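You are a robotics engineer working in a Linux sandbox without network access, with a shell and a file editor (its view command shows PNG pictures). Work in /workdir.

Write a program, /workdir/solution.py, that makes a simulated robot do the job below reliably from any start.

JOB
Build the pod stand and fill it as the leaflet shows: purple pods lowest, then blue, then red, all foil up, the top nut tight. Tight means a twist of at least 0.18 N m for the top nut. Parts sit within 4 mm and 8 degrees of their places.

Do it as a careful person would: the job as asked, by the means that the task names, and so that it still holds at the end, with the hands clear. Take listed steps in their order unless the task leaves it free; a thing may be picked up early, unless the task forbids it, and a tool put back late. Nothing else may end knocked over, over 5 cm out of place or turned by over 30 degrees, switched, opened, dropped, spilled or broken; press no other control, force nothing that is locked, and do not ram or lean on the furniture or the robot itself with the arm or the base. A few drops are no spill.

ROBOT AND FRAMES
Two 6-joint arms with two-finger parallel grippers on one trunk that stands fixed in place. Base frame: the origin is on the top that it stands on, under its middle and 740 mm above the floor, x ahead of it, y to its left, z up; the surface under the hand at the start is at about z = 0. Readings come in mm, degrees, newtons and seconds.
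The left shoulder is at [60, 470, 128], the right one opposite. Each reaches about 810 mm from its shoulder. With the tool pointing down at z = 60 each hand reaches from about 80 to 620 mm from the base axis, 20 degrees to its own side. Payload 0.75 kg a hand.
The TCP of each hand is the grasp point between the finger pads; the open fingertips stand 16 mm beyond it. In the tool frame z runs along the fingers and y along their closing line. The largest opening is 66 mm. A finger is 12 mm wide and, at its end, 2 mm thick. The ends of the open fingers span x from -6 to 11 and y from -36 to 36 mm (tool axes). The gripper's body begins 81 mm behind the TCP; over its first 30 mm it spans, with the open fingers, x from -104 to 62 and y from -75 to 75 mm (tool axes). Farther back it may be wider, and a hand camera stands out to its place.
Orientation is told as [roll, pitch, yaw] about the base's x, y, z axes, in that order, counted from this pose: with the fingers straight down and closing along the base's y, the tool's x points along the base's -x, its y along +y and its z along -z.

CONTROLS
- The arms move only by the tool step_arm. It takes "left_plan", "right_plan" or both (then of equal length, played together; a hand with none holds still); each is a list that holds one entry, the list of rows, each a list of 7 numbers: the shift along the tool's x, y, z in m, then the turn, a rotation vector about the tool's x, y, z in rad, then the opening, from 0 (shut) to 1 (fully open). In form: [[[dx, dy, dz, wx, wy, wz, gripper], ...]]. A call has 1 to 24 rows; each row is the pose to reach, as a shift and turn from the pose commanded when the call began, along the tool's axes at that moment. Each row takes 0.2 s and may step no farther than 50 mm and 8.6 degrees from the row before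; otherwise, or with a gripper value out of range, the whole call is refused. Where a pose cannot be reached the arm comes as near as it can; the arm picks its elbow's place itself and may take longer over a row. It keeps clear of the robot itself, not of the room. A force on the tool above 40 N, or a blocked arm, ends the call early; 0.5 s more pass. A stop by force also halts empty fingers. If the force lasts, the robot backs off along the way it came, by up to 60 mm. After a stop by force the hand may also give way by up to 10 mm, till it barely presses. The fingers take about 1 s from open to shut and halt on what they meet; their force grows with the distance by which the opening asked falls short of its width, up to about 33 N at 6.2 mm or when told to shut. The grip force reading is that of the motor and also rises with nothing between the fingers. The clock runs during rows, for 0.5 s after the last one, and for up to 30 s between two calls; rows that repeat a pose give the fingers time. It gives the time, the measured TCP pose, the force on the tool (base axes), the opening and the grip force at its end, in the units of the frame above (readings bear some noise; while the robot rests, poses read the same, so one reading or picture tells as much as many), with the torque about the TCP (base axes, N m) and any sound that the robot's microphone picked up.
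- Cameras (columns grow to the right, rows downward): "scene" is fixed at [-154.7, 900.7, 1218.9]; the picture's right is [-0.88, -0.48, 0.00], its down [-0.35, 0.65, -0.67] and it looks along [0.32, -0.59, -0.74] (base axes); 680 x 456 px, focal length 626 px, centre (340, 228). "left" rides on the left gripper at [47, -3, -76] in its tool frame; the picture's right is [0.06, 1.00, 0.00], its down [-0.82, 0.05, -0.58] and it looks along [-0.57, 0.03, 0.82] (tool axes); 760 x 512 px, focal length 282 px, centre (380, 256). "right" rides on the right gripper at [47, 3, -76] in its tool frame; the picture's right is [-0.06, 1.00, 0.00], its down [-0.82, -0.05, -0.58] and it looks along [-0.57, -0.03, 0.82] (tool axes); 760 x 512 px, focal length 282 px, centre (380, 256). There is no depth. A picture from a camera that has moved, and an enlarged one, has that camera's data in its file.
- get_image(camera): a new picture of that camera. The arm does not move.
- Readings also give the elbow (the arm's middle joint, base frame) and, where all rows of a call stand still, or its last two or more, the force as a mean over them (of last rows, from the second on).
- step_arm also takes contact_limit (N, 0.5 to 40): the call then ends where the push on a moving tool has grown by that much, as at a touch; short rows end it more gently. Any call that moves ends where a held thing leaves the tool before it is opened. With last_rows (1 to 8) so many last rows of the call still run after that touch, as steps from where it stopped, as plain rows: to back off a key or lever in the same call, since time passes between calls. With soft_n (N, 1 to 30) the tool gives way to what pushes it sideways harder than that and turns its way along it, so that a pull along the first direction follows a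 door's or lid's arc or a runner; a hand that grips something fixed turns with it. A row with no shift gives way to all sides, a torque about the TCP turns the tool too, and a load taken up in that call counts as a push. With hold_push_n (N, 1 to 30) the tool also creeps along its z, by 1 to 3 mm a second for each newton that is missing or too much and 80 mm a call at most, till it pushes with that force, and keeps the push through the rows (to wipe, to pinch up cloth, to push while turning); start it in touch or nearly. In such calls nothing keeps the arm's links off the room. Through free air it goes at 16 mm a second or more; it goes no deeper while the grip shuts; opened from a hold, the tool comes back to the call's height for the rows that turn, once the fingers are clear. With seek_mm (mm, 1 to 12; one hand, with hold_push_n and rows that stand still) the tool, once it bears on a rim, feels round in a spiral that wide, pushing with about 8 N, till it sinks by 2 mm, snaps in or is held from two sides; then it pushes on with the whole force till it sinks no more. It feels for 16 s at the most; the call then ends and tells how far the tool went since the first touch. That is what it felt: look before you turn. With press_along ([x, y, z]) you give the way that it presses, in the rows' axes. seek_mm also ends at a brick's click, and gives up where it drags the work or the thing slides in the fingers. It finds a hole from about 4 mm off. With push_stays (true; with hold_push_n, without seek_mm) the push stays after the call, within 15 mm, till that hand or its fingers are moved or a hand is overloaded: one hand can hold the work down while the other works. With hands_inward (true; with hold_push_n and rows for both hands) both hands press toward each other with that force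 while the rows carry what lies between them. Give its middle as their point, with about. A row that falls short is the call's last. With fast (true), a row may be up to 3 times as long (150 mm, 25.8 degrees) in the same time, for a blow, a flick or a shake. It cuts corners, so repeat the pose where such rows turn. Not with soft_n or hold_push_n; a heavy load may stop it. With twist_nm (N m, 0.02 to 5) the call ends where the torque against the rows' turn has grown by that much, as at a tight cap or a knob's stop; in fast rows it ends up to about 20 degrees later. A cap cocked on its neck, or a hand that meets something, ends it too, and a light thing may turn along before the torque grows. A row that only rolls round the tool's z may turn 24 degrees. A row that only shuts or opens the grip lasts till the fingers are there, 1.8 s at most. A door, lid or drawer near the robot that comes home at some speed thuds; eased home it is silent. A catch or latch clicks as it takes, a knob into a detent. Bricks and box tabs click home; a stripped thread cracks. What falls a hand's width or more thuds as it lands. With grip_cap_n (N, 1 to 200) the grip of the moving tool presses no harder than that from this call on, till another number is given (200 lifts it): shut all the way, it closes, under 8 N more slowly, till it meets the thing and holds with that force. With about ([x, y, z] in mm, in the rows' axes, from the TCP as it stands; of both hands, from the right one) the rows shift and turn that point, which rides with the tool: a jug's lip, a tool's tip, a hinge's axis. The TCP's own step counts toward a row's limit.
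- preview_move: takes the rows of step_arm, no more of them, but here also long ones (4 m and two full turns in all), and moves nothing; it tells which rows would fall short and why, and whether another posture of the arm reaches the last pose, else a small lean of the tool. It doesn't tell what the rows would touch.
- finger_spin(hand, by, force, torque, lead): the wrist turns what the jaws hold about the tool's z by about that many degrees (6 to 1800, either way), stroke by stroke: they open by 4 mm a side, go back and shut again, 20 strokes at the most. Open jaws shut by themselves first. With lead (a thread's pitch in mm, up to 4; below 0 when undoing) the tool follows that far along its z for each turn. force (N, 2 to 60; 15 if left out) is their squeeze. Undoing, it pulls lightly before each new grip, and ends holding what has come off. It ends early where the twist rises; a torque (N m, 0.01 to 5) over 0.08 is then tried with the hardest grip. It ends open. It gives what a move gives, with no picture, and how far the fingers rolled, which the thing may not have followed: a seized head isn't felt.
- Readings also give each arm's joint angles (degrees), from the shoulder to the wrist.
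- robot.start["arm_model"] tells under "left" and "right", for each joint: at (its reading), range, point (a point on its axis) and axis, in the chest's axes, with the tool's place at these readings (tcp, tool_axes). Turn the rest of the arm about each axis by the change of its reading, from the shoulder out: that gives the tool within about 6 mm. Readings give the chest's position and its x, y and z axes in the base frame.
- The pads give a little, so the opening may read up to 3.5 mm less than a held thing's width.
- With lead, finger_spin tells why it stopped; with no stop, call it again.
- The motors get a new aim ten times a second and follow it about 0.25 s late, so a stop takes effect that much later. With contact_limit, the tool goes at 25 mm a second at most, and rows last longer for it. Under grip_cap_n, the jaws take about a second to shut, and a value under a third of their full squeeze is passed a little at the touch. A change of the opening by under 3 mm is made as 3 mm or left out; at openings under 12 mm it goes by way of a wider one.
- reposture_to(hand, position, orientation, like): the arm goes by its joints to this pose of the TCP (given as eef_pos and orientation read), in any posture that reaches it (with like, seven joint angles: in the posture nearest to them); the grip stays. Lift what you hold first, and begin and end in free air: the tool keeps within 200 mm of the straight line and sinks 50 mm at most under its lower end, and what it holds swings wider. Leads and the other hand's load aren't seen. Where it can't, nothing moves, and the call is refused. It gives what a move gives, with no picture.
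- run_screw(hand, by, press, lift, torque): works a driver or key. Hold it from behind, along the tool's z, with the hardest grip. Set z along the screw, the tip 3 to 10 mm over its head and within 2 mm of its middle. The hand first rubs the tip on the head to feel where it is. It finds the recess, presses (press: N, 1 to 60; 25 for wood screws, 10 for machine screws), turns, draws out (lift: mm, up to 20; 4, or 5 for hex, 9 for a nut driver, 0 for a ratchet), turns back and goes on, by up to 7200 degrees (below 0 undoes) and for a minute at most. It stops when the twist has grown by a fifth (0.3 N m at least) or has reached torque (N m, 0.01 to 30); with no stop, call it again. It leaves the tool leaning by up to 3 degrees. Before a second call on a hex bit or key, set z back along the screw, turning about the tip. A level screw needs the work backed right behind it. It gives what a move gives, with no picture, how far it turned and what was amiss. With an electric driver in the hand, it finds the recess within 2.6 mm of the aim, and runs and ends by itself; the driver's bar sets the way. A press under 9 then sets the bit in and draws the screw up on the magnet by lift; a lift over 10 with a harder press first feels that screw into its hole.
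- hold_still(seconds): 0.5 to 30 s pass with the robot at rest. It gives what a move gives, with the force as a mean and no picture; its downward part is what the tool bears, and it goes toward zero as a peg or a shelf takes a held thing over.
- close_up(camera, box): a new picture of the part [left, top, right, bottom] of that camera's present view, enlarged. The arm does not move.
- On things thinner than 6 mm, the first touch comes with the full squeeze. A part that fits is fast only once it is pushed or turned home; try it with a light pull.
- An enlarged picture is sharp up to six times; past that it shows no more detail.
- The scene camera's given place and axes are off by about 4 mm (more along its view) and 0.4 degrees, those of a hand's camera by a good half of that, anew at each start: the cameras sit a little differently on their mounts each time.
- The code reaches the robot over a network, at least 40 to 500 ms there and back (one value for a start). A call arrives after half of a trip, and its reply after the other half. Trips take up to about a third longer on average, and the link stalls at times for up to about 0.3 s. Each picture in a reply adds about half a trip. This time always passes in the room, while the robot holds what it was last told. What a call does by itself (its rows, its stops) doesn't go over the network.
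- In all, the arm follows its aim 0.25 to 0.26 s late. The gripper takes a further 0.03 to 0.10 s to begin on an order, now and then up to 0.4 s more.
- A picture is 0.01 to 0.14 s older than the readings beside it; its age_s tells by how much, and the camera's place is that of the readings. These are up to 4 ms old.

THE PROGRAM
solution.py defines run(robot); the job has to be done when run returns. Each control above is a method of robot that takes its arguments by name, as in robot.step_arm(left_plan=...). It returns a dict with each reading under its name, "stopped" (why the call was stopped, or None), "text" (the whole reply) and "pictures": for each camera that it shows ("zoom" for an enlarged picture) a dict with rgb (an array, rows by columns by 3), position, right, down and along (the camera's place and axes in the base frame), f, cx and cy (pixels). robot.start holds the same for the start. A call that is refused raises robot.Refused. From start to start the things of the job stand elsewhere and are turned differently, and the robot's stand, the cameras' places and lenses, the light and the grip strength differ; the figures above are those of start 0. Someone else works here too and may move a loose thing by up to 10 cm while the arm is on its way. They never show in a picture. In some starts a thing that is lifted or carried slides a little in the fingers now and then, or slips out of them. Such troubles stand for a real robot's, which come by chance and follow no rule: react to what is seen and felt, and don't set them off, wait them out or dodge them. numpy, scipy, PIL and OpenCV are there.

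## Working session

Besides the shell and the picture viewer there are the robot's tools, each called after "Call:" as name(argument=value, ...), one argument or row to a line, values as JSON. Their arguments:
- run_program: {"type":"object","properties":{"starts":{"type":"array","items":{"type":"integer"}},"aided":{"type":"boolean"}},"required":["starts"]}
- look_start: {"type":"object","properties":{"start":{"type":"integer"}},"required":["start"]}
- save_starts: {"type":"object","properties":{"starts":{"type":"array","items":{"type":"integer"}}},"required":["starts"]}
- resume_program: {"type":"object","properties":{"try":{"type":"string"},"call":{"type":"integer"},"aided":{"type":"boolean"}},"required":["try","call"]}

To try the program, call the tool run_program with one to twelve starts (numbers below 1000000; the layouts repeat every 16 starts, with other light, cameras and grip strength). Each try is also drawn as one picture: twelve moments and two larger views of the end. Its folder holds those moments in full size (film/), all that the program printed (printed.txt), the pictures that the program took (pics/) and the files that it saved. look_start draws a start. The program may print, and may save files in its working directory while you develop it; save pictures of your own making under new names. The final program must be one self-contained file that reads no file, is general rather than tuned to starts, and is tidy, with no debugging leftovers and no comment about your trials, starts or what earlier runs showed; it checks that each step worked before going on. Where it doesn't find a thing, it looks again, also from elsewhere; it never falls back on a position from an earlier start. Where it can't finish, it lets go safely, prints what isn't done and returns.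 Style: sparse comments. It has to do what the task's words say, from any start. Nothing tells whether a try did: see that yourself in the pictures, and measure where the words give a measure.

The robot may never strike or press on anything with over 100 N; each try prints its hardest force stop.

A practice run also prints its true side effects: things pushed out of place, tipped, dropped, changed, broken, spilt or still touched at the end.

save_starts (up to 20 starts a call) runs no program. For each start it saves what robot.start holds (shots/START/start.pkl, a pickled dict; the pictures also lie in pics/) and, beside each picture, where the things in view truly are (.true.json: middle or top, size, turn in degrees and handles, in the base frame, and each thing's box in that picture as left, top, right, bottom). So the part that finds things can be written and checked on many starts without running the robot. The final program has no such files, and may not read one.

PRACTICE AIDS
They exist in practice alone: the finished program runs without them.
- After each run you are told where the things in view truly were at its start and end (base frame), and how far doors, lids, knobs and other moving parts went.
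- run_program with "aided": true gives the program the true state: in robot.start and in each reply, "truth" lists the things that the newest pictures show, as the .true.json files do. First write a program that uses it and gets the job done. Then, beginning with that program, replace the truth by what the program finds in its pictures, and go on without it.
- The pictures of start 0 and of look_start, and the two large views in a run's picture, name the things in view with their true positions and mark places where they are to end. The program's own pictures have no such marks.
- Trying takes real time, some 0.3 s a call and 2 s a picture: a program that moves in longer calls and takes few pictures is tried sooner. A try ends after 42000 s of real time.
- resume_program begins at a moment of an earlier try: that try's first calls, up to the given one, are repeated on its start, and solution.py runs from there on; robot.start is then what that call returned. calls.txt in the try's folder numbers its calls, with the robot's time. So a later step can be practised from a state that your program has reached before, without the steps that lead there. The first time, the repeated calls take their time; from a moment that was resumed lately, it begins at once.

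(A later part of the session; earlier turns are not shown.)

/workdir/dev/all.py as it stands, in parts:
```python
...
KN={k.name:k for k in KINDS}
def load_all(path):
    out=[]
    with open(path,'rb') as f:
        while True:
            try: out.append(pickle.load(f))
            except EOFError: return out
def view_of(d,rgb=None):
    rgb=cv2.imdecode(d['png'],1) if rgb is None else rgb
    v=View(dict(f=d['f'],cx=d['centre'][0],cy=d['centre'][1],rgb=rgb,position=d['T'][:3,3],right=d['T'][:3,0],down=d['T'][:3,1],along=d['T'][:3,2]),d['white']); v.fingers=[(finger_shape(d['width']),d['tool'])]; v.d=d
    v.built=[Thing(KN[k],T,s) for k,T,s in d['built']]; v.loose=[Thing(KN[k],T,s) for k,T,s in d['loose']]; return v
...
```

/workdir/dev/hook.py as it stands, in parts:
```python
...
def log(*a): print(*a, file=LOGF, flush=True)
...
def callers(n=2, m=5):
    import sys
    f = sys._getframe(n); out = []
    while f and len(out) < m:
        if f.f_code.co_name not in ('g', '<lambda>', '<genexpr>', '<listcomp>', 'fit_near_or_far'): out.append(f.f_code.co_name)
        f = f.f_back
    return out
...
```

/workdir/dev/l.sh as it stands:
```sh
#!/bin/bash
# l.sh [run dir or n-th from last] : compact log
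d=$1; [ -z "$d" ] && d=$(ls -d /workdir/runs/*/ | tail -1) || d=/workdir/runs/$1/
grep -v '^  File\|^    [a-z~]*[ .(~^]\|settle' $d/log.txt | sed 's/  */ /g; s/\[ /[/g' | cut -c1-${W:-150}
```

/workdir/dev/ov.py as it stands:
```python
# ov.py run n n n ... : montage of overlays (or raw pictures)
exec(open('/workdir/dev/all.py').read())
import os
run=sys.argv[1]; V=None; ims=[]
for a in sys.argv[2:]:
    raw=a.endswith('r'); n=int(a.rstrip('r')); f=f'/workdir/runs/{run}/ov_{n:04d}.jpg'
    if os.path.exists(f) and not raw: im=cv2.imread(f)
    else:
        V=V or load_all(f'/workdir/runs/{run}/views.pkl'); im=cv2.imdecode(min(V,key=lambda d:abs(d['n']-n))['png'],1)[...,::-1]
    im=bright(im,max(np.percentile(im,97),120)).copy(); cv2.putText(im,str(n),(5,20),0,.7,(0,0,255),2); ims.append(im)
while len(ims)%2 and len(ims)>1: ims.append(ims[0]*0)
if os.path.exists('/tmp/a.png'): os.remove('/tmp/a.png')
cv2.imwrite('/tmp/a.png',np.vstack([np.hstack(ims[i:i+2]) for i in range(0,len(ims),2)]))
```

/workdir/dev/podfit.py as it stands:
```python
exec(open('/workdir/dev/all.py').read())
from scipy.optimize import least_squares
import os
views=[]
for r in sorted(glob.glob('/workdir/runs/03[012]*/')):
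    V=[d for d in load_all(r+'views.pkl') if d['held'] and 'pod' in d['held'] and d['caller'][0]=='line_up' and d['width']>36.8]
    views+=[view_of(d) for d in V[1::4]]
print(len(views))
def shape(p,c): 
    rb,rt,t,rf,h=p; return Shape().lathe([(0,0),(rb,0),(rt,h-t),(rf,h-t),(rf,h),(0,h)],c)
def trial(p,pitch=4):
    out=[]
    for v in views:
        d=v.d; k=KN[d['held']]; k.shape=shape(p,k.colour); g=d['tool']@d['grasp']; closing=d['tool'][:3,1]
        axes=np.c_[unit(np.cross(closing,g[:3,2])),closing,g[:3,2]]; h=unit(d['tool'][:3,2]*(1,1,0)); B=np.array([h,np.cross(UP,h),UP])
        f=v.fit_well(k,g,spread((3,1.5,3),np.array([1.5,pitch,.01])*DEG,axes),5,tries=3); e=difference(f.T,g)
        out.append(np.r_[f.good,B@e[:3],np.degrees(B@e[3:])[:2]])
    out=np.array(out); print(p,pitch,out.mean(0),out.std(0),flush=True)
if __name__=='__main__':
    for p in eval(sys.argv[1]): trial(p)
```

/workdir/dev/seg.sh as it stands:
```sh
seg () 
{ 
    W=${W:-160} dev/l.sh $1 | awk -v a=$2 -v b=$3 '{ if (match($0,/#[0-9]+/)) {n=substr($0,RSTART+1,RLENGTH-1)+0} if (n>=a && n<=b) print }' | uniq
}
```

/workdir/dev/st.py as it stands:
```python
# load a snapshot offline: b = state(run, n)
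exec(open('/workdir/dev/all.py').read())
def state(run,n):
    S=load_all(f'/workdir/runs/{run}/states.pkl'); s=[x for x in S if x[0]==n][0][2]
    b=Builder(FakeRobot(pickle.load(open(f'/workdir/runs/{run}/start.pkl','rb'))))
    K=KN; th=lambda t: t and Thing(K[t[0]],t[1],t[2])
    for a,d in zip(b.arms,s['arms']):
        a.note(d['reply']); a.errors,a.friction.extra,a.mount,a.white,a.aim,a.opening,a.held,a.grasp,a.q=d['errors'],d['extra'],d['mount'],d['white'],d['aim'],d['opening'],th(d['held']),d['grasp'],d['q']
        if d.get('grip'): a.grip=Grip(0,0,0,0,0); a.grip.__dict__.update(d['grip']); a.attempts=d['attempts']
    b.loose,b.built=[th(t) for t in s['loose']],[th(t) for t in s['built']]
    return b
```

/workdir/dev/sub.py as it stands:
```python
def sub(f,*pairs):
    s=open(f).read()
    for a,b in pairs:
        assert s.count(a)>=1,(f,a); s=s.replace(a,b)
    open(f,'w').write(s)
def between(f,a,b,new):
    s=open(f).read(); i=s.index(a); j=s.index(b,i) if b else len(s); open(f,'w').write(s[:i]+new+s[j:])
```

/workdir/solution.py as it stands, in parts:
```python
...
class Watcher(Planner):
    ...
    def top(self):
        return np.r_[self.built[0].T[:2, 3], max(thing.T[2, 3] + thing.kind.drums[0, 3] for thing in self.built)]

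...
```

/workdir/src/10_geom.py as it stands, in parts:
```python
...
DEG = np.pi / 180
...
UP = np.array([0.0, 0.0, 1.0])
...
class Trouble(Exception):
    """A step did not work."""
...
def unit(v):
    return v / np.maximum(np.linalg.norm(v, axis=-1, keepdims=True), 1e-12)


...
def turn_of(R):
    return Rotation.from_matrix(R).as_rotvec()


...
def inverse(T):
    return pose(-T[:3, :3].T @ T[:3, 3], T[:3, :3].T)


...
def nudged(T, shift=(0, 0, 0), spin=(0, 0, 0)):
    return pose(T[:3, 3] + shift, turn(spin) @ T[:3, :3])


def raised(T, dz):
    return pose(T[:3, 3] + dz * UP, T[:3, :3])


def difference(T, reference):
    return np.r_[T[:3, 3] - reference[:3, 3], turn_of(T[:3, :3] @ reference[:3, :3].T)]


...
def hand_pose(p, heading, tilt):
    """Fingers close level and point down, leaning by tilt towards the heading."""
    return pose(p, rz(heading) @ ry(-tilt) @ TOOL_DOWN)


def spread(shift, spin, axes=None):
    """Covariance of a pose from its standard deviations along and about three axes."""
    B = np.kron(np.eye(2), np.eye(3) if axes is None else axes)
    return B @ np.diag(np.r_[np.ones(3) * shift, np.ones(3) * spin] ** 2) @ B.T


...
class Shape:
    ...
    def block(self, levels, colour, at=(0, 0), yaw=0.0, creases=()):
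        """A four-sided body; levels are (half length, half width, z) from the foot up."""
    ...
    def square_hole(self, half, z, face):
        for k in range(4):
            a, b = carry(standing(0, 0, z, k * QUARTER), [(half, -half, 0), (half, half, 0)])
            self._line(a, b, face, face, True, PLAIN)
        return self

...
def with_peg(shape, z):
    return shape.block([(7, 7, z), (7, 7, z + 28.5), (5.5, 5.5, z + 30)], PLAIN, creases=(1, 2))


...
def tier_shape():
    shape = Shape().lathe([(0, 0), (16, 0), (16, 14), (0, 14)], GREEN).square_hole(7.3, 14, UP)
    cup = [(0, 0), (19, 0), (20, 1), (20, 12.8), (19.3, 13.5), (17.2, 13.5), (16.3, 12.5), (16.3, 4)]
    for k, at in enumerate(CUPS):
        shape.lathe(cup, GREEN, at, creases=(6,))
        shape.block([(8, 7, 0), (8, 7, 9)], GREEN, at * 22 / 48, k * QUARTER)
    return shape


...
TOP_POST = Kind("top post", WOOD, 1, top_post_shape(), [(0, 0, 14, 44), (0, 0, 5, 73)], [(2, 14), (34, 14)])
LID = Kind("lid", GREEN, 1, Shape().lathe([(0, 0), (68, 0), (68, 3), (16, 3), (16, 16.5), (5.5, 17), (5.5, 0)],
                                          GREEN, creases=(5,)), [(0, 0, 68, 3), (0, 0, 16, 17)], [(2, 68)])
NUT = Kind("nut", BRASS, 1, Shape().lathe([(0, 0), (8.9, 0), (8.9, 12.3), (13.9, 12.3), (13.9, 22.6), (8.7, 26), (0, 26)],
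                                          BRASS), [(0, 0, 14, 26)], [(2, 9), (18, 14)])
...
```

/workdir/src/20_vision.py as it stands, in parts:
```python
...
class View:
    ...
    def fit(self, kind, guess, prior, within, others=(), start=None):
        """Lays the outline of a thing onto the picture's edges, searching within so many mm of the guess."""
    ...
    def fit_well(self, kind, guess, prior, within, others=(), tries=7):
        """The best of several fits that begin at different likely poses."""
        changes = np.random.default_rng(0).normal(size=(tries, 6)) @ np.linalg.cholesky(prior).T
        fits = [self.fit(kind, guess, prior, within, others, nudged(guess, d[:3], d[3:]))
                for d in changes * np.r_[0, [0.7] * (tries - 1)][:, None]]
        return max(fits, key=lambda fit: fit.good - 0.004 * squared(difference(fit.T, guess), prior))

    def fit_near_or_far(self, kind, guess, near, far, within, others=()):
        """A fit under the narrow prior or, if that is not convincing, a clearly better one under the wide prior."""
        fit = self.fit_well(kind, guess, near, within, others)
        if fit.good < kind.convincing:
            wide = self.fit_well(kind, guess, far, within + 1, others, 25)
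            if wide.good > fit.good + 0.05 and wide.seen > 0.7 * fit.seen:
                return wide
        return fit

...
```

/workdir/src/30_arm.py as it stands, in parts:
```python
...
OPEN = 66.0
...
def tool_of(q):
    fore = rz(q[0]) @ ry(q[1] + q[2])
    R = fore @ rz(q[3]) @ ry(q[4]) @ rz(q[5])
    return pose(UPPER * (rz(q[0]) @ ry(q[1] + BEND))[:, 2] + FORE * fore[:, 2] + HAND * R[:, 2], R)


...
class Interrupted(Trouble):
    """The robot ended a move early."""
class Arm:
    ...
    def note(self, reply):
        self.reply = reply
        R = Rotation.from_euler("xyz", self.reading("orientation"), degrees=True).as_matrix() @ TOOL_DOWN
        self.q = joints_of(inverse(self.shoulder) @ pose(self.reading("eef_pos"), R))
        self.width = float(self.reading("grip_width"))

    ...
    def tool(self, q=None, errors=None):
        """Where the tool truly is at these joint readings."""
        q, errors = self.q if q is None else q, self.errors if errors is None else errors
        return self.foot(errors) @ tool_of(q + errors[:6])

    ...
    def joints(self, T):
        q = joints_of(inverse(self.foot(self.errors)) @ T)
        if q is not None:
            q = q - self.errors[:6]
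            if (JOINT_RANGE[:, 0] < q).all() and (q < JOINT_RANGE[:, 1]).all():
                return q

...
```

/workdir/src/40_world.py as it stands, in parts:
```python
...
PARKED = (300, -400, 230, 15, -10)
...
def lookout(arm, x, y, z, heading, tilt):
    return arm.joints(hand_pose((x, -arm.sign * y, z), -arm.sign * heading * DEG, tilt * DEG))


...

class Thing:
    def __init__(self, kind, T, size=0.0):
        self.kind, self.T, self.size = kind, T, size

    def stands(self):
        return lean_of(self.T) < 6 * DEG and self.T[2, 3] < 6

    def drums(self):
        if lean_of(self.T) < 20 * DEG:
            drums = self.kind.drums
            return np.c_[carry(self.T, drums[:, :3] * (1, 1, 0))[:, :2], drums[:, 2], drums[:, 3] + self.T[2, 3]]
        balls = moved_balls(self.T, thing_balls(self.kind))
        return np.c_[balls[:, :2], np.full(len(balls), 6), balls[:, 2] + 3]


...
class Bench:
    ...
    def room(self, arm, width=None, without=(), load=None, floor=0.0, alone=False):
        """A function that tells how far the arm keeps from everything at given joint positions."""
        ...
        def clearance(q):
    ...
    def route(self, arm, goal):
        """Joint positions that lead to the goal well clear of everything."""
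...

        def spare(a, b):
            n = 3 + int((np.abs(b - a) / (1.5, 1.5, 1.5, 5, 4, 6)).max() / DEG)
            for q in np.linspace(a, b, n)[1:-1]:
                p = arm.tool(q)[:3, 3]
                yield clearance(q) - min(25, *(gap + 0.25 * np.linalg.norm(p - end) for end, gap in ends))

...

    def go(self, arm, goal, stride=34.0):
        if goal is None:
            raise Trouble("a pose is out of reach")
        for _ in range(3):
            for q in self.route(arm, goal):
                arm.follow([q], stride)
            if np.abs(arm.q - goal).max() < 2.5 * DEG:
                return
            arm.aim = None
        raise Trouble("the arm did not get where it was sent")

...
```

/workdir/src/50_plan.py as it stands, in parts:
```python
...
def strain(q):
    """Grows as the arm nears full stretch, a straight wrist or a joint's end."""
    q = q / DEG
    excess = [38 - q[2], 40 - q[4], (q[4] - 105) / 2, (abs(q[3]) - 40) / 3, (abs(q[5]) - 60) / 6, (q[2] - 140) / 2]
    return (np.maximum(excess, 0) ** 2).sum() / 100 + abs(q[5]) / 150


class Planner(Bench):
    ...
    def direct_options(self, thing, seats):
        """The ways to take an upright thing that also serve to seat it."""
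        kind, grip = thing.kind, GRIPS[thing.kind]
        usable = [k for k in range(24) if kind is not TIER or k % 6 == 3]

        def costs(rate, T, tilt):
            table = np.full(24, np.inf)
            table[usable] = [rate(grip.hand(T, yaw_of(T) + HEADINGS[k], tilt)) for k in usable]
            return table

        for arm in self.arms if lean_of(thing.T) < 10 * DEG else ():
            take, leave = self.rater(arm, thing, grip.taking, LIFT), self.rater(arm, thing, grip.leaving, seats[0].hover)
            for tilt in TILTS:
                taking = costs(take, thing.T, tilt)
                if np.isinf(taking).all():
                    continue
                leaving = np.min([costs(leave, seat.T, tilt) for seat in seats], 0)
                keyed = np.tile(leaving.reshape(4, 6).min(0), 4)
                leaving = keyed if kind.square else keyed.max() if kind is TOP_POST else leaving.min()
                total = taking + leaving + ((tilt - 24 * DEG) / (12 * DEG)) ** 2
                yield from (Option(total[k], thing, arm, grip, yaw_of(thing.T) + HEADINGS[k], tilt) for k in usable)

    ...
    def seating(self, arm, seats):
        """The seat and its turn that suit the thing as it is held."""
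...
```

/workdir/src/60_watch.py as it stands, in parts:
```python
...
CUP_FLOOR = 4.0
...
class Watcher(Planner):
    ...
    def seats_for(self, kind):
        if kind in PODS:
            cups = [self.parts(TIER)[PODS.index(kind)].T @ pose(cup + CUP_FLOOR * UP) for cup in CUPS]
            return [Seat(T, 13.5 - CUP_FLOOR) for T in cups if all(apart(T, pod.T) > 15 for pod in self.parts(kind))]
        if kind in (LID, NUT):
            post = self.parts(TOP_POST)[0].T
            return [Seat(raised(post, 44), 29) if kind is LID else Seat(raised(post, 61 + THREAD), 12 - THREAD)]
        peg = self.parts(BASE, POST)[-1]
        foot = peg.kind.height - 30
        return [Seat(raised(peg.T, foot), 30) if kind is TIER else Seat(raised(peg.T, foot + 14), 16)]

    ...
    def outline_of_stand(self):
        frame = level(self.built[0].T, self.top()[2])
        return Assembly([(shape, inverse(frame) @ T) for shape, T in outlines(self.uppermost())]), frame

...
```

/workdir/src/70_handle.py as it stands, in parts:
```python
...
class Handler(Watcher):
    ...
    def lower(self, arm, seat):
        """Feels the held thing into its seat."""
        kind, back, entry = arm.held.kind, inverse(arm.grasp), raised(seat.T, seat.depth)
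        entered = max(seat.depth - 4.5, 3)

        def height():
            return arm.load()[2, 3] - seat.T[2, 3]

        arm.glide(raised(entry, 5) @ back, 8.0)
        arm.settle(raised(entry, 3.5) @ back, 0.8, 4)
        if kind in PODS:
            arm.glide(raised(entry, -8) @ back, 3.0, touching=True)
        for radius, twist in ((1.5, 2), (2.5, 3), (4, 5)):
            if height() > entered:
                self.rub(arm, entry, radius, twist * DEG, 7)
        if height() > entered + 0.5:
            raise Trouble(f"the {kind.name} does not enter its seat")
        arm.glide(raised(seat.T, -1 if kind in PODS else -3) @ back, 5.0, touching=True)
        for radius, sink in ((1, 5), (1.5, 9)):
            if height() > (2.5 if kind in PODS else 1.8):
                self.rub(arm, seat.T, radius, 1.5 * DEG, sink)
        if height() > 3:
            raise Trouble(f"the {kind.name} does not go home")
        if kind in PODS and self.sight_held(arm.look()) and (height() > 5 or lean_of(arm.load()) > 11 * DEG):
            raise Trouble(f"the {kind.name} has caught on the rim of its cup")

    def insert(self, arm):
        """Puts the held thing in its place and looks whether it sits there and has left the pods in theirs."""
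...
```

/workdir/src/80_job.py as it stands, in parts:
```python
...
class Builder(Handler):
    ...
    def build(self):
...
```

```bash
cd /workdir && python - <<'E'
import sys; sys.path.insert(0,'dev')
from sub import *
sub('src/10_geom.py',('.square_hole(7.3, 14, UP)','.square_hole(7.2, 14, UP)'),
('cup = [(0, 0), (19, 0), (20, 1), (20, 12.8), (19.3, 13.5), (17.2, 13.5), (16.3, 12.5), (16.3, 4)]','cup = [(0, 0.3), (19, 0.3), (19.9, 2.6), (19.9, 13.3), (19, 14.1), (17, 14.1), (16.35, 13.3), (16.35, 4)]'),
('shape.block([(8, 7, 0), (8, 7, 9)]','shape.block([(8, 7, 0.7), (8, 7, 8.3)]'),
('(68, 0), (68, 3), (16, 3), (16, 16.5)','(68, 0), (68, 3.5), (16, 3.5), (16, 16.5)'),
('[(0, 0), (8.9, 0), (8.9, 12.3), (13.9, 12.3), (13.9, 22.6), (8.7, 26), (0, 26)]','[(0, 0), (9, 0), (9, 12.4), (13.9, 12.4), (13.9, 22.7), (9.8, 25.7), (0, 25.7)]'),
('(5.5, 5.5, z + 30)','(5.6, 5.6, z + 30)'))
sub('src/60_watch.py',('13.5 - CUP_FLOOR','TIER.height - CUP_FLOOR'))
sub('src/20_vision.py',('wide.good > fit.good + 0.05','wide.good > fit.good + 0.1'))
sub('src/70_handle.py',('''        if height() > 3:
''','''        if height() > 4:
'''))
E
cat > dev/stand.py <<'E'
exec(open('/workdir/dev/all.py').read())
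from multiprocessing import Pool
def one(r):
    out=[]
    for d in load_all(r+'views.pkl'):
        if d['caller'][0]!='line_up' or d['held']=='lid': continue
        v=view_of(d); b=Builder.__new__(Builder); b.built,b.loose=v.built,v.loose
        st,frame=b.outline_of_stand(); cover=[(KN[d['held']].shape,d['tool']@d['grasp'])]
        f=v.fit_well(st,frame,spread((2,2,1),np.array([.25,.25,2])*DEG),3,cover,4); h=unit(d['tool'][:3,2]*(1,1,0)); B=np.array([h,np.cross(UP,h),UP])
        out.append(np.r_['pod' in d['held'],f.good,B@difference(f.T,frame)[:3]])
    return out
if __name__=='__main__':
    a=np.array(sum(Pool(2).map(one,sorted(glob.glob('/workdir/runs/032*/'))),[]))
    for k in (0,1): print(a[a[:,0]==k].mean(0),a[a[:,0]==k].std(0),np.sort(a[a[:,0]==k][:,1])[:5])
E
time python dev/stand.py; sed -i 's/Pool(6)/Pool(2)/; s/03\[01\]_/03[012]_/' dev/j.py; time python dev/j.py
```

```text
[ 0.    0.72 -0.91  0.39  0.46] [0.   0.11 0.75 0.91 0.82] [0.52 0.52 0.54 0.56 0.6 ]
[ 1.    0.72 -1.   -0.27  0.95] [0.   0.06 1.2  0.78 0.36] [0.56 0.57 0.59 0.61 0.62]
[]
[]
[]
[]
[]
[]
[]
[('031_start7', 373, 'red pod', False, [])]
[]
[]
[]
[]
[]
[]
[]
[]
373 False [  1.66   0.39   7.64  14.4  -12.55   0.03]
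376 False [  2.92   4.34   5.51  17.15 -14.94   0.01]
379 False [  0.96  -0.86   8.54  15.32 -14.01   0.02]
381 False [  0.92   1.92   7.78  19.87 -13.57   0.01]
real	0m16.676s
user	0m30.055s
sys	0m0.395s

real	1m47.619s
user	3m24.928s
sys	0m0.607s
```

```bash
cd /workdir && python - <<'E'
import sys; sys.path.insert(0,'dev')
from sub import *
between('src/40_world.py','        def spare(a, b):','    def go(self, arm, goal','''        def clear(a, b, margin=25):
            for q in np.linspace(a, b, 2 + int(span(a, b) / DEG))[1:]:
                p = arm.tool(q)[:3, 3]
                if clearance(q) < min(margin, *(gap + margin * np.linalg.norm(p - end) / 100 for end, gap in ends)):
                    return False
            return True

        def above(q, dz):
            T = raised(arm.tool(q), dz)
            inward = unit((arm.shoulder - T)[:3, 3] * (1, 1, 0))
            options = (arm.joints(nudged(T, inward * d)) for d in (0, 30, 60, 100))
            return next((option for option in options if option is not None), q)

        def ways():
            yield [goal]
            for dz in (40, 80, 130, 180):
                start, middle, end = (above(q, dz) for q in (arm.q, (arm.q + goal) / 2, goal))
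                yield from ([middle, goal], [start, goal], [end, goal], [start, end, goal])

        way = next((way for way in ways() if all(map(clear, [arm.q] + way, way))), None)
        way = way or detour(arm, goal, clear) or detour(arm, goal, lambda a, b: clear(a, b, 15))
        if not way:
            raise Trouble("there is no clear way for the arm")
        return way

''')
sub('src/40_world.py',('''class Thing:
''','''def span(a, b):
    """The length of a joint move, with the wrist counting less."""
    return np.abs((b - a) / (1.5, 1.5, 1.5, 5, 4, 6)).max()


def detour(arm, goal, clear):
    """Grows trees of clear moves from both ends until they meet; returns the way, or None."""
    def grow(tree, target):
        path = min(tree, key=lambda path: span(path[-1], target))
        for q in np.linspace(path[-1], target, 2 + int(span(path[-1], target) / (6 * DEG)))[1:]:
            if not clear(path[-1], q):
                break
            path = path + [q]
            tree.append(path)
        return path

    rng, trees = np.random.default_rng(0), ([[arm.q]], [[goal]])
    for n in range(1500):
        place, heading, tilt = rng.uniform((120, -480, 80), (560, 480, 380)), rng.uniform(0, 360), rng.uniform(-20, 45)
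        target = arm.joints(hand_pose(place, heading * DEG, tilt * DEG))
        if target is None:
            continue
        first = grow(trees[n % 2], target)
        second = grow(trees[1 - n % 2], first[-1])
        if span(first[-1], second[-1]) < 1e-6:
            path, way = second + first[::-1] if n % 2 else first + second[::-1], []
            while len(path) > 1:
                path = path[next((k for k in range(len(path) - 1, 1, -1) if clear(path[0], path[k])), 1):]
                way.append(path[0])
            return way


class Thing:
'''))
sub('src/50_plan.py',('''                total = taking + leaving + ((tilt - 24 * DEG) / (12 * DEG)) ** 2
''','''                total = taking + leaving + ((tilt - 24 * DEG) / (12 * DEG)) ** 2 + max(0, -arm.sign * thing.T[1, 3]) / 100
'''))
E
cat > /tmp/t.py <<'E'
exec(open('/workdir/dev/st.py').read())
b=state('032_start12',490); arm=b.arms[0]
seat=b.seating(arm,b.seats_for(NUT)); goal=arm.joints(raised(seat.T,seat.hover)@inverse(arm.grasp))
for g in (goal,lookout(arm,*PARKED)):
    t=time.time(); w=b.route(arm,g); print(time.time()-t); print(np.array(w)/DEG, [arm.tool(q)[:3,3].round() for q in w])
rng=np.random.default_rng(1); _d=detour; used=[]
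def detour(*a):
    t=time.time(); r=_d(*a); used.append((r is not None and len(r),round(time.time()-t,1))); return r
for run,n in (('032_start12',490),('032_start12',453),('032_start14',355)):
  b=state(run,n)
  for k,arm in enumerate(b.arms):
    b.arms[1-k].q=lookout(b.arms[1-k],*PARKED); arm.held=None; arm.width=arm.opening=OPEN; cl=b.room(arm); Q=[]
    while len(Q)<40:
        q=arm.joints(hand_pose(rng.uniform((100,-480,60),(600,480,120)) if len(Q)%2 else b.top()+(0,0,50),rng.uniform(0,7),rng.uniform(-20,45)*DEG))
        if q is not None and 5<cl(q) and strain(q)<8 and (len(Q)%2==0 or cl(q)<25): Q.append(q)
    used=[]
    for a,g in zip(Q,Q[1:]):
        arm.q=a
        try: b.route(arm,g)
        except Trouble: print('fail',a/DEG,g/DEG)
    print(run,n,arm.side,used)
E
time python /tmp/t.py
```

```text
0.23792672157287598
[[-79.4   37.64  57.14  24.74  80.43 -68.14]
 [-61.2  -22.69 102.46 -21.3   92.62  66.22]
 [-55.39  17.78  59.88  -4.58  77.34   5.01]] [array([241., -60., 124.]), array([125., 204., 295.]), array([348.,  24., 279.])]
0.26111459732055664
[[-79.4   37.64  57.14  24.74  80.43 -68.14]
 [-61.2  -22.69 102.46 -21.3   92.62  66.22]
 [-14.99 -13.92 105.78  -3.38  99.42   1.92]] [array([241., -60., 124.]), array([125., 204., 295.]), array([300., 400., 230.])]
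032_start12 490 left [(3, 0.2), (2, 0.1), (3, 0.2), (2, 0.1), (2, 0.1), (2, 0.2), (2, 0.1), (2, 0.2), (2, 0.1), (2, 0.1), (3, 0.2), (3, 0.1), (3, 0.1), (3, 0.2), (4, 0.4), (3, 0.5)]
032_start12 490 right [(3, 0.2), (3, 0.1), (4, 0.2), (2, 0.1), (2, 0.1), (3, 0.2), (2, 0.1), (2, 0.1), (2, 0.0), (3, 0.2), (4, 0.5)]
032_start12 453 left [(3, 0.2), (2, 0.1), (3, 0.1), (3, 0.1), (3, 0.1), (2, 0.1), (3, 0.2), (3, 0.2), (3, 0.2), (3, 0.2)]
032_start12 453 right [(2, 0.1), (2, 0.2), (2, 0.1), (3, 0.1), (2, 0.1), (3, 0.1), (3, 0.1), (2, 0.1), (3, 0.2), (2, 0.1)]
032_start14 355 left [(2, 0.2), (2, 0.2), (3, 0.2), (3, 0.2), (2, 0.1), (2, 0.1)]
032_start14 355 right [(3, 0.3), (3, 0.3), (2, 0.1), (2, 0.1), (2, 0.1), (2, 0.1), (3, 0.2), (3, 0.1), (3, 0.2), (3, 0.1), (3, 0.2), (2, 0.1)]
real	0m26.970s
user	0m26.496s
sys	0m0.057s
```

```bash
cd /workdir && . dev/seg.sh; W=330 seg 032_start15 414 434 | grep -v 'judge'; echo; seg 032_start16 494 600 | grep -v 'judge\|set_fingers w 6' | cut -c1-135
```

```text
 #416 set_fingers w 66.1 gf 0.1 F [2. 2.1 -2.8] M [-3. -8. 6.]
 fit#417 sight_stand stand good 0.67 seen 0.67 size 1374 d [0.2 0.6 -0. 0.4 -0. 0.4]
== #417 t 717.8 cpu 117 built 17 loose 4 
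 >#417 take red pod [62.5 -327.4 0. ] lean 0 right tilt 33 heading -47 cost 4.9
 fit#420 sight red pod good 0.86 seen 1.00 size 322 d [-0.2 0.1 1.2 0.2 0.7 -0. ]
 !#421 step_arm None ["right hand out of reach, approached as far as the arm can: row 5 (row 5: the arm would meet the robot's body; short by 4.0 mm and 0.0 degrees)"] ['play', 'lead', 'follow', 'glide', 'glide', 'take']
 #421 take raised Interrupted: a pose is out of reach
TROUBLE #421 a pose is out of reach
 >#423 inspect 
 fit#427 sight_stand stand good 0.69 seen 0.98 size 1580 d [0.8 2.1 0.6 -0.1 0.5 0.2]
 #427 inspect built 17
== #427 t 738.6 cpu 119 built 17 loose 4 
 >#427 take red pod [62.2 -327.7 0. ] lean 0 right tilt 33 heading -132 cost 5.2
 fit#431 sight red pod good 0.99 seen 1.00 size 334 d [0.2 0.1 1.4 0. -0.4 0. ]

 fit#496 sight_stand stand good 0.91 seen 0.03 size 44 d [0. 0.4 0.1 -0. -0. -0. ]
== #496 t 986.6 cpu 143 built 20 loose 1 
 >#496 take nut [464.1 -48.2 0. ] lean 0 right tilt 26 heading 75 cost 0.3
 fit#499 sight nut good 0.98 seen 1.00 size 226 d [-0. -0. 0.5 0. 0. 0. ]
 #502 set_fingers w 26.5 gf 32.6 F [-2.8 -2.3 1.5] M [0. -10. -5.]
 #503 take True w 26.5 q [41.9 34. 72.6 16.6 50.1 -37.6]
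== #503 t 1004.3 cpu 143 built 20 loose 0 nut held
 !#504 step_arm stopped in row 7 (right hand): the held thing left the tool; the commanded pose is now the measured one ['heard: thud',
TROUBLE #504 stopped in row 7 (right hand): the held thing left the tool; the commanded pose is now the measured one
 #506 set_fingers w 0.0 gf 21.6 F [1.7 0.9 -0.1] M [-10. 8. -7.]
 >#506 forget nut [434.1 -197.4 140.9] lean 15['free', 'recover', 'build']
 >#506 inspect 
 fit#509 sight_stand stand good 0.71 seen 0.94 size 977 d [0.7 -0.4 1.2 0.3 0.4 0.8]
 #509 inspect built 20
== #509 t 1015.7 cpu 145 built 20 loose 0 
 >#509 search nut
 fallen#512 nut None
 fallen#514 nut None
 fallen#516 nut None
 fallen#519 nut None
 fallen#521 nut None
 fallen#523 nut (array([208.8, 24.2, 24.8]), 179, np.float64(0.82), np.float64(1.0))
== #523 t 1050.2 cpu 149 built 20 loose 1 
 >#523 shift nut [208.8 24.2 24.8] lean 179
 >#523 take nut [208.8 24.2 24.8] lean 179 left tilt -35 heading -120 cost 2.5
 fit#529 sight nut good 0.66 seen 1.00 size 238 d [2. 3.1 1.2 -0.2 5.2 -0.1]
 #536 set_fingers w 26.9 gf 33.0 F [0.7 -9.1 -0.7] M [-7. -2. 4.]
 #537 take True w 26.9 q [-80.4 47.9 51.1 21.3 106. 40.1]
 >#537 put_down nut
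 fit#542 sight_held nut good 0.74 seen 1.00 size 395 d [0.8 -0. -0.9 2.7 -1.1 2.4]
 #544 touch [1. -1.3 3.4 -0.1 -0.5 0.1] w 26.9 gf 33.0 F [0.6 -0.6 4.7] M [5. 8. 3.]
 #545 set_fingers w 36.7 gf 0.0 F [0.3 0. -0.5] M [1. -1. -5.]
== #548 t 1106.9 cpu 153 built 20 loose 1 
 >#548 shift nut [532.3 355. 16.8] lean 94
 >#548 take nut [532.3 355. 16.8] lean 94 left tilt -35 heading 61 cost 3.6
 fit#551 sight nut good 0.88 seen 1.00 size 193 d [-3.3 -9.6 -8.4 21.1 -11.5 1.1]
 #551 take False w 66.0 q [2.6 45.9 52.9 -30.3 98.7 -60.4]
== #551 t 1112.6 cpu 154 built 20 loose 1 
 >#551 shift nut [529.1 345.4 8.4] lean 70
 >#551 take nut [529.1 345.4 8.4] lean 70 left tilt -35 heading 62 cost 1.6
 fit#553 sight nut good 0.87 seen 1.00 size 190 d [0.2 -0.1 -1.1 0.7 -0.4 0.1]
 #556 set_fingers w 26.5 gf 32.9 F [-0.5 0.2 2.4] M [5. 7. -7.]
 !#557 step_arm stopped in row 6 (left hand): the held thing left the tool; the commanded pose is now the measured one ['stopped in row
 #557 take raised Interrupted: stopped in row 6 (left hand): the held thing left the tool; the commanded pose is now the measured one
 #557 shift raised Interrupted: stopped in row 6 (left hand): the held thing left the tool; the commanded pose is now the measured one
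TROUBLE #557 stopped in row 6 (left hand): the held thing left the tool; the commanded pose is now the measured one
 #559 set_fingers w 0.0 gf 21.3 F [8.6 -0.2 -0.4] M [-2. 0. 3.]
 >#559 forget nut [530.8 349.2 58.9] lean 69['free', 'recover', 'build']
 >#559 inspect 
 fit#563 sight_stand stand good 0.66 seen 0.90 size 925 d [-0.1 0.4 0.8 -0.1 0. -0.7]
 #563 inspect built 20
== #563 t 1136.1 cpu 158 built 20 loose 0 
 >#563 search nut
 fallen#565 nut (array([530.8, 343.6, 10.1]), 71, np.float64(0.97), np.float64(1.0))
== #565 t 1142.1 cpu 159 built 20 loose 1 
 >#565 shift nut [530.8 343.6 10.1] lean 71
 >#565 take nut [530.8 343.6 10.1] lean 71 left tilt 42 heading -125 cost 2.2
 fit#567 sight nut good 0.96 seen 1.00 size 195 d [-0.2 -0.8 -2.3 2.3 -2. 1.2]
 #572 set_fingers w 26.5 gf 33.4 F [-4.7 0.1 1.2] M [12. -6. 10.]
 #573 take True w 26.5 q [0.1 48.2 53.2 -35.7 100.8 121.8]
 >#573 put_down nut
 fit#576 sight_held nut good 0.96 seen 0.94 size 257 d [0.5 -0.1 0.9 0.1 0.4 0. ]
 #578 touch [0.5 0. 2.5 0.1 -0.1 0. ] w 26.5 gf 32.6 F [3.2 -0.2 4.5] M [5. 17. 4.]
 #579 set_fingers w 36.7 gf 0.1 F [2.7 -0.6 2.5] M [0. 12. 5.]
== #582 t 1179.3 cpu 161 built 20 loose 1 
 >#582 take nut [465.6 420.1 0. ] lean 0 left tilt 19 heading -48 cost 0.6
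 fit#584 sight nut good 0.95 seen 1.00 size 210 d [-0. 0. 0.2 -0.1 0. 0. ]
 #590 set_fingers w 26.5 gf 33.0 F [1.5 -1.2 2.1] M [3. 0. 3.]
 #591 take True w 26.5 q [-0.5 8.5 111.3 -19.1 47.5 57.2]
== #591 t 1195.3 cpu 162 built 20 loose 0 nut held
 fit#594 sight_held nut good 0.92 seen 0.92 size 300 d [-0.2 -0.2 1.4 -0.3 0.7 0. ]
 fit#594 sight_stand stand good 0.86 seen 0.66 size 725 d [-0.5 0.6 0.7 -0.6 -0.3 -0. ]
 #596 rub r 1.5 [-0.5 -0.2 -4. -0.6 0. 0.3] w 26.5 gf 33.0 F [2.7 -5.1 3.5] M [-7. -5. 10.]
 #597 touch [-0.5 -0.3 3.7 -0.5 -0.1 0.2] w 26.5 gf 33.0 F [1.8 -2.3 6.9] M [7. 22. 7.]
 #598 set_fingers w 36.7 gf 0.0 F [-2.4 3.1 -1.7] M [-1. -7. -4.]
```

```bash
cd /workdir && cat > dev/drop.py <<'E'

# ======== dev: lets go of things in mid-carry to exercise the recovery
DROP_STEPS = DROP_STEPS if 'DROP_STEPS' in globals() else range(1, 21)
_dropped = set(); _play0 = Arm.play; _rng = []
def _play_drop(self, aims, **k):
    b = BENCH[0] if BENCH else None
    if b and not _rng: _rng.append(np.random.default_rng(int(abs(self.q.sum()) * 1e6)))
    st = callers(2, 8)
    if b and self.held and len(b.built) in DROP_STEPS and len(b.built) not in _dropped and len(aims) > 3 and ('hover' in st or 'take' in st) and 'put_down' not in st and _rng[0].random() < (0.25 if 'take' in st else 0.7):
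        _dropped.add(len(b.built)); n = int(_rng[0].integers(2, len(aims)))
        back = inverse(tool_of(self.aim)); steps = [back @ tool_of(a) for a in aims[:n + 2]]
        rows = [np.r_[T[:3, 3] / 1000, turn_of(T[:3, :3]), (self.width + 8) / OPEN if i >= n - 1 else 0].tolist() for i, T in enumerate(steps)]
        self.note(self.robot.step_arm(**{self.side + '_plan': [rows]})); self.aim = None
        log(f'DROP #{self.robot.n} {self.held.kind.name} at', (self.tool(aims[n - 1]) @ self.grasp)[:3, 3])
        raise Interrupted('drop')
    return _play0(self, aims, **k)
Arm.play = _play_drop
_print = print
def print(*a, **k):
    if 'file' in k or not str(a[0]).startswith('Trying again'): _print(*a, **k)
E
sed -i "s/'TROUBLE\\\\|survey/'DROP\\\\|TROUBLE\\\\|survey/" dev/s.sh; cat dev/s.sh; dev/build.sh dev/hook.py dev/drop.py
```

```text
#!/bin/bash
# s.sh N : summary of the last N runs
for d in $(ls -d /workdir/runs/*/ | tail -${1:-1}); do echo "--- $(basename $d)"; grep -h 'DROP\|TROUBLE\|survey\|^END\|search\|>#.* shift\|forget\|Error\|REFUSED\|!#\|take False' $d/log.txt | grep -v 'torque grew' | sed 's/  */ /g; s/\[ /[/g' | cut -c1-${W:-170} | head -${H:-25}; done
2028 solution.py
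```

Call:
run_program(
  starts=[12,3],
)

```text
start 12: the program ran to its end; ended at 926 s after 472 calls; force stops 0; side effects: none; picture: runs/033_start12/film.png
truly, at the start (base frame, mm): pod tier middle [234.0, 207.0, 7.0], turned -9.0 degrees; ristretto coffee pod middle [490.0, -13.0, 14.0], turned -31.0 degrees; ristretto coffee pod middle [385.0, -447.0, 14.0], turned -97.0 degrees; ristretto coffee pod middle [509.0, -130.0, 14.0], turned 30.0 degrees; ristretto coffee pod middle [355.0, -252.0, 14.0], turned -174.0 degrees; post middle [489.0, -203.0, 37.0], turned 22.0 degrees; pod tier middle [244.0, 436.0, 7.0], turned -149.0 degrees; lungo coffee pod middle [150.0, -321.0, 14.0], turned -11.0 degrees; lungo coffee pod middle [399.0, -320.0, 14.0], turned 41.0 degrees; lungo coffee pod middle [344.0, -171.0, 14.0], turned -47.0 degrees; lungo coffee pod middle [516.0, -406.0, 14.0], turned 117.0 degrees; post middle [418.0, 180.0, 37.0], turned 8.0 degrees; pod tier middle [543.0, 211.0, 7.0], turned -66.0 degrees; decaf coffee pod middle [525.0, 56.0, 14.0], turned 131.0 degrees; decaf coffee pod middle [267.0, -357.0, 14.0], turned -159.0 degrees; decaf coffee pod middle [162.0, -246.0, 14.0], turned -15.0 degrees
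truly, at the end (base frame, mm): pod tier middle [187.0, 244.0, 7.0], turned -15.0 degrees; ristretto coffee pod middle [144.0, -119.0, 17.0], turned 18.0 degrees; ristretto coffee pod middle [297.0, 19.0, 34.0], turned 9.0 degrees; ristretto coffee pod middle [344.0, 67.0, 34.0], turned 45.0 degrees; ristretto coffee pod middle [346.0, -29.0, 34.0], turned 17.0 degrees; post middle [489.0, -203.0, 37.0], turned 22.0 degrees; pod tier middle [244.0, 436.0, 7.0], turned -149.0 degrees; lungo coffee pod middle [150.0, -321.0, 14.0], turned -11.0 degrees; lungo coffee pod middle [399.0, -320.0, 14.0], turned 41.0 degrees; lungo coffee pod middle [475.0, -287.0, 14.0], turned -79.0 degrees; lungo coffee pod middle [516.0, -406.0, 14.0], turned 117.0 degrees; post middle [418.0, 180.0, 37.0], turned 8.0 degrees; pod tier middle [345.0, 20.0, 23.0], turned 1.0 degrees; decaf coffee pod middle [525.0, 56.0, 14.0], turned 131.0 degrees; decaf coffee pod middle [267.0, -357.0, 14.0], turned -159.0 degrees; decaf coffee pod middle [162.0, -246.0, 14.0], turned -15.0 degrees
Stopped: the purple pod cannot be reached. Not done: place a purple pod, place a post, place a tier, place a blue pod, place a blue pod, place a blue pod, place a blue pod, place a post, place a tier, place a red pod, place a red pod, place a red pod, place a red pod, place a top post, place a lid, place a nut, tighten the nut.

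start 3: the program ran to its end; ended at 2296 s after 1102 calls; force stops 0; side effects: none; picture: runs/033_start3/film.png
truly, at the start (base frame, mm): pod tier middle [130.0, 160.0, 7.0], turned 72.0 degrees; ristretto coffee pod middle [283.0, -308.0, 14.0], turned 101.0 degrees; ristretto coffee pod middle [160.0, -7.0, 14.0], turned 14.0 degrees; ristretto coffee pod middle [474.0, 67.0, 14.0], turned -130.0 degrees; ristretto coffee pod middle [201.0, -455.0, 14.0], turned -134.0 degrees; post middle [415.0, -259.0, 37.0], turned 103.0 degrees; pod tier middle [296.0, 369.0, 7.0], turned -119.0 degrees; lungo coffee pod middle [282.0, -421.0, 14.0], turned 70.0 degrees; lungo coffee pod middle [291.0, -184.0, 14.0], turned -158.0 degrees; lungo coffee pod middle [459.0, -83.0, 14.0], turned 0.0 degrees; lungo coffee pod middle [427.0, -382.0, 14.0], turned 67.0 degrees; post middle [520.0, -181.0, 37.0], turned -111.0 degrees; pod tier middle [496.0, 236.0, 7.0], turned -95.0 degrees; decaf coffee pod middle [109.0, -113.0, 14.0], turned -73.0 degrees; decaf coffee pod middle [111.0, -233.0, 14.0], turned -71.0 degrees; decaf coffee pod middle [176.0, -127.0, 14.0], turned -7.0 degrees
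truly, at the end (base frame, mm): pod tier middle [345.0, 20.0, 81.0], turned 178.0 degrees; ristretto coffee pod middle [297.0, 20.0, 34.0], turned -1.0 degrees; ristretto coffee pod middle [345.0, 67.0, 34.0], turned -94.0 degrees; ristretto coffee pod middle [393.0, 21.0, 34.0], turned 180.0 degrees; post middle [345.0, 20.0, 125.0], turned -90.0 degrees; pod tier middle [345.0, 20.0, 139.0], turned -92.0 degrees; lungo coffee pod middle [394.0, 18.0, 92.0], turned 52.0 degrees; lungo coffee pod middle [297.0, 21.0, 92.0], turned -106.0 degrees; lungo coffee pod middle [347.0, 68.0, 92.0], turned 114.0 degrees; post middle [345.0, 20.0, 67.0], turned -90.0 degrees; pod tier middle [345.0, 20.0, 23.0], turned -179.0 degrees; decaf coffee pod middle [347.0, 67.0, 150.0], turned 157.0 degrees; decaf coffee pod middle [297.0, 22.0, 149.0], turned -23.0 degrees; threaded post middle [345.0, 20.0, 183.0], turned 88.0 degrees; stand roof middle [344.0, 20.0, 198.0], turned -79.0 degrees; top nut middle [345.0, 20.0, 220.0], turned -66.0 degrees
The stand is built and filled, and its nut is tight.
```

```bash
cd /workdir && H=200 W=120 dev/s.sh 2 | grep -v 'TROUBLE.* drop\|forget.*free' | cut -c1-110
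```

```text
--- 033_start12
 #48 survey 21 things; missing [] surplus []
DROP #57 tier at [552. 209.3 58.6]
TROUBLE #72 the fingers missed the tier
DROP #115 purple pod at [359.6 69.9 87.3]
 >#119 search purple pod
DROP #150 purple pod at [334.5 -31.2 100.6]
 >#154 search purple pod
 >#184 shift purple pod [448.2 108.4 25.2] lean 180
DROP #195 purple pod at [448.5 111.4 96.1]
 >#199 search purple pod
 >#201 shift purple pod [372.2 -123.7 15.4] lean 81
 >#217 shift purple pod [372.2 -123.7 15.4] lean 81
 >#233 shift purple pod [372.2 -123.7 15.4] lean 81
 >#245 forget blue pod [522.9 -406.3 0. ] lean 0['take_in', 'scan', 'put_down']
 >#274 shift purple pod [448.5 108. 25.4] lean 180
TROUBLE #280 the fingers missed the purple pod
 >#285 shift purple pod [445.5 105.8 26.9] lean 180
 >#288 forget purple pod [445.5 105.8 26.9] lean 180['take', 'shift', 'fetch']
 #288 take False w 66.0 q [-54.3 51.5 39.2 22.1 101.8 69.8]
 >#288 search purple pod
 >#291 shift purple pod [448.8 133.5 25.2] lean 180
 >#311 shift purple pod [149.5 -106.4 21.3] lean 95
 >#326 shift purple pod [149.5 -106.4 21.3] lean 95
 >#342 shift purple pod [149.5 -106.4 21.3] lean 95
 >#356 shift purple pod [149.5 -106.4 21.3] lean 95
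 >#371 shift purple pod [149.5 -106.4 21.3] lean 95
 >#386 shift purple pod [149.5 -106.4 21.3] lean 95
 >#402 shift purple pod [149.5 -106.4 21.3] lean 95
 >#416 shift purple pod [149.5 -106.4 21.3] lean 95
 >#439 shift purple pod [149.5 -106.4 21.3] lean 95
 >#456 shift purple pod [149.5 -106.4 21.3] lean 95
TROUBLE #456 the purple pod cannot be reached
 >#459 shift purple pod [149.5 -106.4 21.3] lean 95
TROUBLE #459 the purple pod cannot be reached
 >#461 shift purple pod [149.5 -106.4 21.3] lean 95
TROUBLE #461 the purple pod cannot be reached
 >#463 shift purple pod [149.5 -106.4 21.3] lean 95
TROUBLE #463 the purple pod cannot be reached
 >#465 shift purple pod [149.5 -106.4 21.3] lean 95
TROUBLE #465 the purple pod cannot be reached
 >#467 shift purple pod [149.5 -106.4 21.3] lean 95
TROUBLE #467 the purple pod cannot be reached
 >#469 shift purple pod [149.5 -106.4 21.3] lean 95
TROUBLE #469 the purple pod cannot be reached
 >#471 shift purple pod [149.5 -106.4 21.3] lean 95
TROUBLE #471 the purple pod cannot be reached
END #472 t 925.5 cpu 167
--- 033_start3
 #48 survey 21 things; missing [] surplus []
DROP #59 tier at [341.8 11. 75. ]
 >#64 search tier
 >#67 shift tier [375.3 43.4 17.6] lean 0
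DROP #109 purple pod at [348. -25.7 69.4]
 >#113 search purple pod
DROP #144 purple pod at [351.4 -145.7 76.1]
 !#180 step_arm None ['heard: thud'] ['_play_drop', 'lead', 'follow', 'go', 'hover', 'line_up']
DROP #180 purple pod at [198.2 -458.7 136. ]
 >#186 search purple pod
 >#211 shift purple pod [456.6 -26.3 26. ] lean 178
DROP #221 purple pod at [462.1 -23.8 89.2]
 >#226 search purple pod
 >#228 shift purple pod [461.4 -25.7 26. ] lean 178
 >#245 shift purple pod [386.4 241.3 21. ] lean 95
DROP #341 blue pod at [423.6 -58.1 123.6]
 !#381 step_arm None ['heard: thud'] ['_play_drop', 'lead', 'follow', 'go', 'hover', 'line_up']
DROP #381 blue pod at [460.3 -115.9 132.8]
DROP #425 blue pod at [293.6 -175.7 35.2]
 >#430 search blue pod
 !#465 step_arm None ['heard: thud'] ['_play_drop', 'lead', 'follow', 'go', 'hover', 'line_up']
DROP #465 blue pod at [372.6 -350.5 108.9]
 >#470 search blue pod
DROP #505 post at [413.1 -123. 116. ]
 >#510 search post
 >#512 shift post [263. 12.6 13.9] lean 76
 >#531 shift post [263. 12.6 13.9] lean 76
 #534 take False w 65.6 q [83.8 18.8 99.2 -40.2 49.3 84.1]
 >#534 shift post [267.2 9.1 16. ] lean 90
DROP #614 red pod at [242.8 -61. 129.1]
 >#619 search red pod
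DROP #657 red pod at [426.8 -393.5 94.9]
 >#662 search red pod
DROP #699 red pod at [170.5 -143.8 119.2]
 >#733 shift red pod [96.9 20.4 26.4] lean 179
 >#751 shift red pod [139.6 -113.9 23.3] lean 95
 #756 take False w 66.0 q [99.2 -11.8 156.7 -113. 33.5 142.3]
 >#756 shift red pod [139.5 -113.4 16.7] lean 80
DROP #785 red pod at [487.8 -356.3 100. ]
 >#790 search red pod
 >#793 shift red pod [477.9 -364.2 15.7] lean 82
DROP #871 lid at [510.6 458. 112.6]
 >#880 search lid
DROP #920 nut at [499.1 -225.6 87.2]
 >#925 search nut
END #1102 t 2296.1 cpu 263
```

```bash
cd /workdir && . dev/seg.sh; seg 033_start12 57 84 | grep -v judge | cut -c1-140; echo; grep -A22 '>#274 shift' runs/033_start12/log.txt | sed 's/  */ /g' | cut -c1-140; python dev/ov.py 033_start12 64 66 277 288
```

```text
DROP #57 tier at [552. 209.3 58.6]
 #57 take raised Interrupted: drop
TROUBLE #57 drop
 #59 set_fingers w 0.0 gf 20.4 F [3.4 -1.7 0.5] M [1. 8. -3.]
 >#59 forget tier [547.7 216.5 54.1] lean 0['free', 'recover', 'build']
 >#59 inspect 
 fit#62 sight_stand stand good 0.90 seen 0.92 size 837 d [-0.5 -0.8 0.8 -0.2 0.1 -1. ]
 #62 inspect built 1
== #62 t 132.4 cpu 49 built 1 loose 20 
 >#62 take tier [237.5 210.4 0. ] lean 0 left tilt 11 heading -54 cost 3.8
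 fit#65 sight tier good 0.75 seen 1.00 size 2237 d [-0. 0. 1.4 -0. 0.1 -0. ]
 #72 set_fingers w 11.7 gf 32.9 F [4.4 -0.3 25.5] M [47. -16. -9.]
 #72 take raised Trouble: the fingers missed the tier
TROUBLE #72 the fingers missed the tier
 #73 set_fingers w 21.6 gf 0.0 F [2. -2.1 24.2] M [49. -17. -11.]
 >#76 inspect 
 fit#79 sight_stand stand good 0.89 seen 0.92 size 840 d [0.2 -0.2 0.7 -0.2 0.1 -0.2]
 #79 inspect built 1
== #79 t 166.3 cpu 52 built 1 loose 20 
 >#79 take tier [548.8 215.8 0. ] lean 0 left tilt 19 heading -110 cost 4.2
 fit#82 sight tier good 0.74 seen 1.00 size 2383 d [0. 0. 0.7 0.1 -0.2 0. ]

 >#274 shift purple pod [448.5 108. 25.4] lean 180
 >#274 take purple pod [448.5 108. 25.4] lean 180 right tilt 42 heading 90 cost 0.8
 fit#276 sight purple pod good 0.97 seen 1.00 size 306 d [-3. -2.2 1.5 0. -0.4 0. ]
 #277 settle [ 0.9 -0.5 -1.2 -0.1 -0.4 0.2]
 #279 settle [ 0.3 -0.7 0.2 -0.3 -0.1 0.1]
 #280 set_fingers w 0.0 gf 0.1 F [ 8.2 8.6 -2.2] M [-12. 6. 4.]
 #280 take raised Trouble: the fingers missed the purple pod
 #280 shift raised Trouble: the fingers missed the purple pod
TROUBLE #280 the fingers missed the purple pod
 #281 set_fingers w 20.0 gf 0.0 F [ 6.4 6.3 -3. ] M [ -2. -10. -1.]
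 >#283 inspect 
 fit#285 sight_stand stand good 0.81 seen 0.95 size 2279 d [ 0. -0.9 0.9 0.1 -0.1 0.3]
 fit#285 judge tier good 0.76 seen 0.68 size 1138 d [ 0.2 0. 0. 0.1 0. -0. ]
 fit#285 judge purple pod good 0.96 seen 0.69 size 152 d [ 0.1 0.4 -1.5 -0.8 0.3 -0. ]
 fit#285 judge purple pod good 0.98 seen 0.71 size 221 d [-0.3 0.1 -0.2 -0.3 0.1 0. ]
 fit#285 judge purple pod good 1.00 seen 0.73 size 244 d [-0.4 -1.3 1.4 -1.2 0.3 0. ]
 #285 inspect built 5
== #285 t 559.7 cpu 112 built 5 loose 17 
 >#285 shift purple pod [445.5 105.8 26.9] lean 180
 >#285 take purple pod [445.5 105.8 26.9] lean 180 left tilt -28 heading -120 cost 2.4
 fit#288 sight purple pod good 0.13 seen 1.00 size 241 d [-0.6 -0.7 -0. 2.7 2.5 0. ]
 >#288 forget purple pod [445.5 105.8 26.9] lean 180['take', 'shift', 'fetch']
 #288 take False w 66.0 q [-54.3 51.5 39.2 22.1 101.8 69.8]
```

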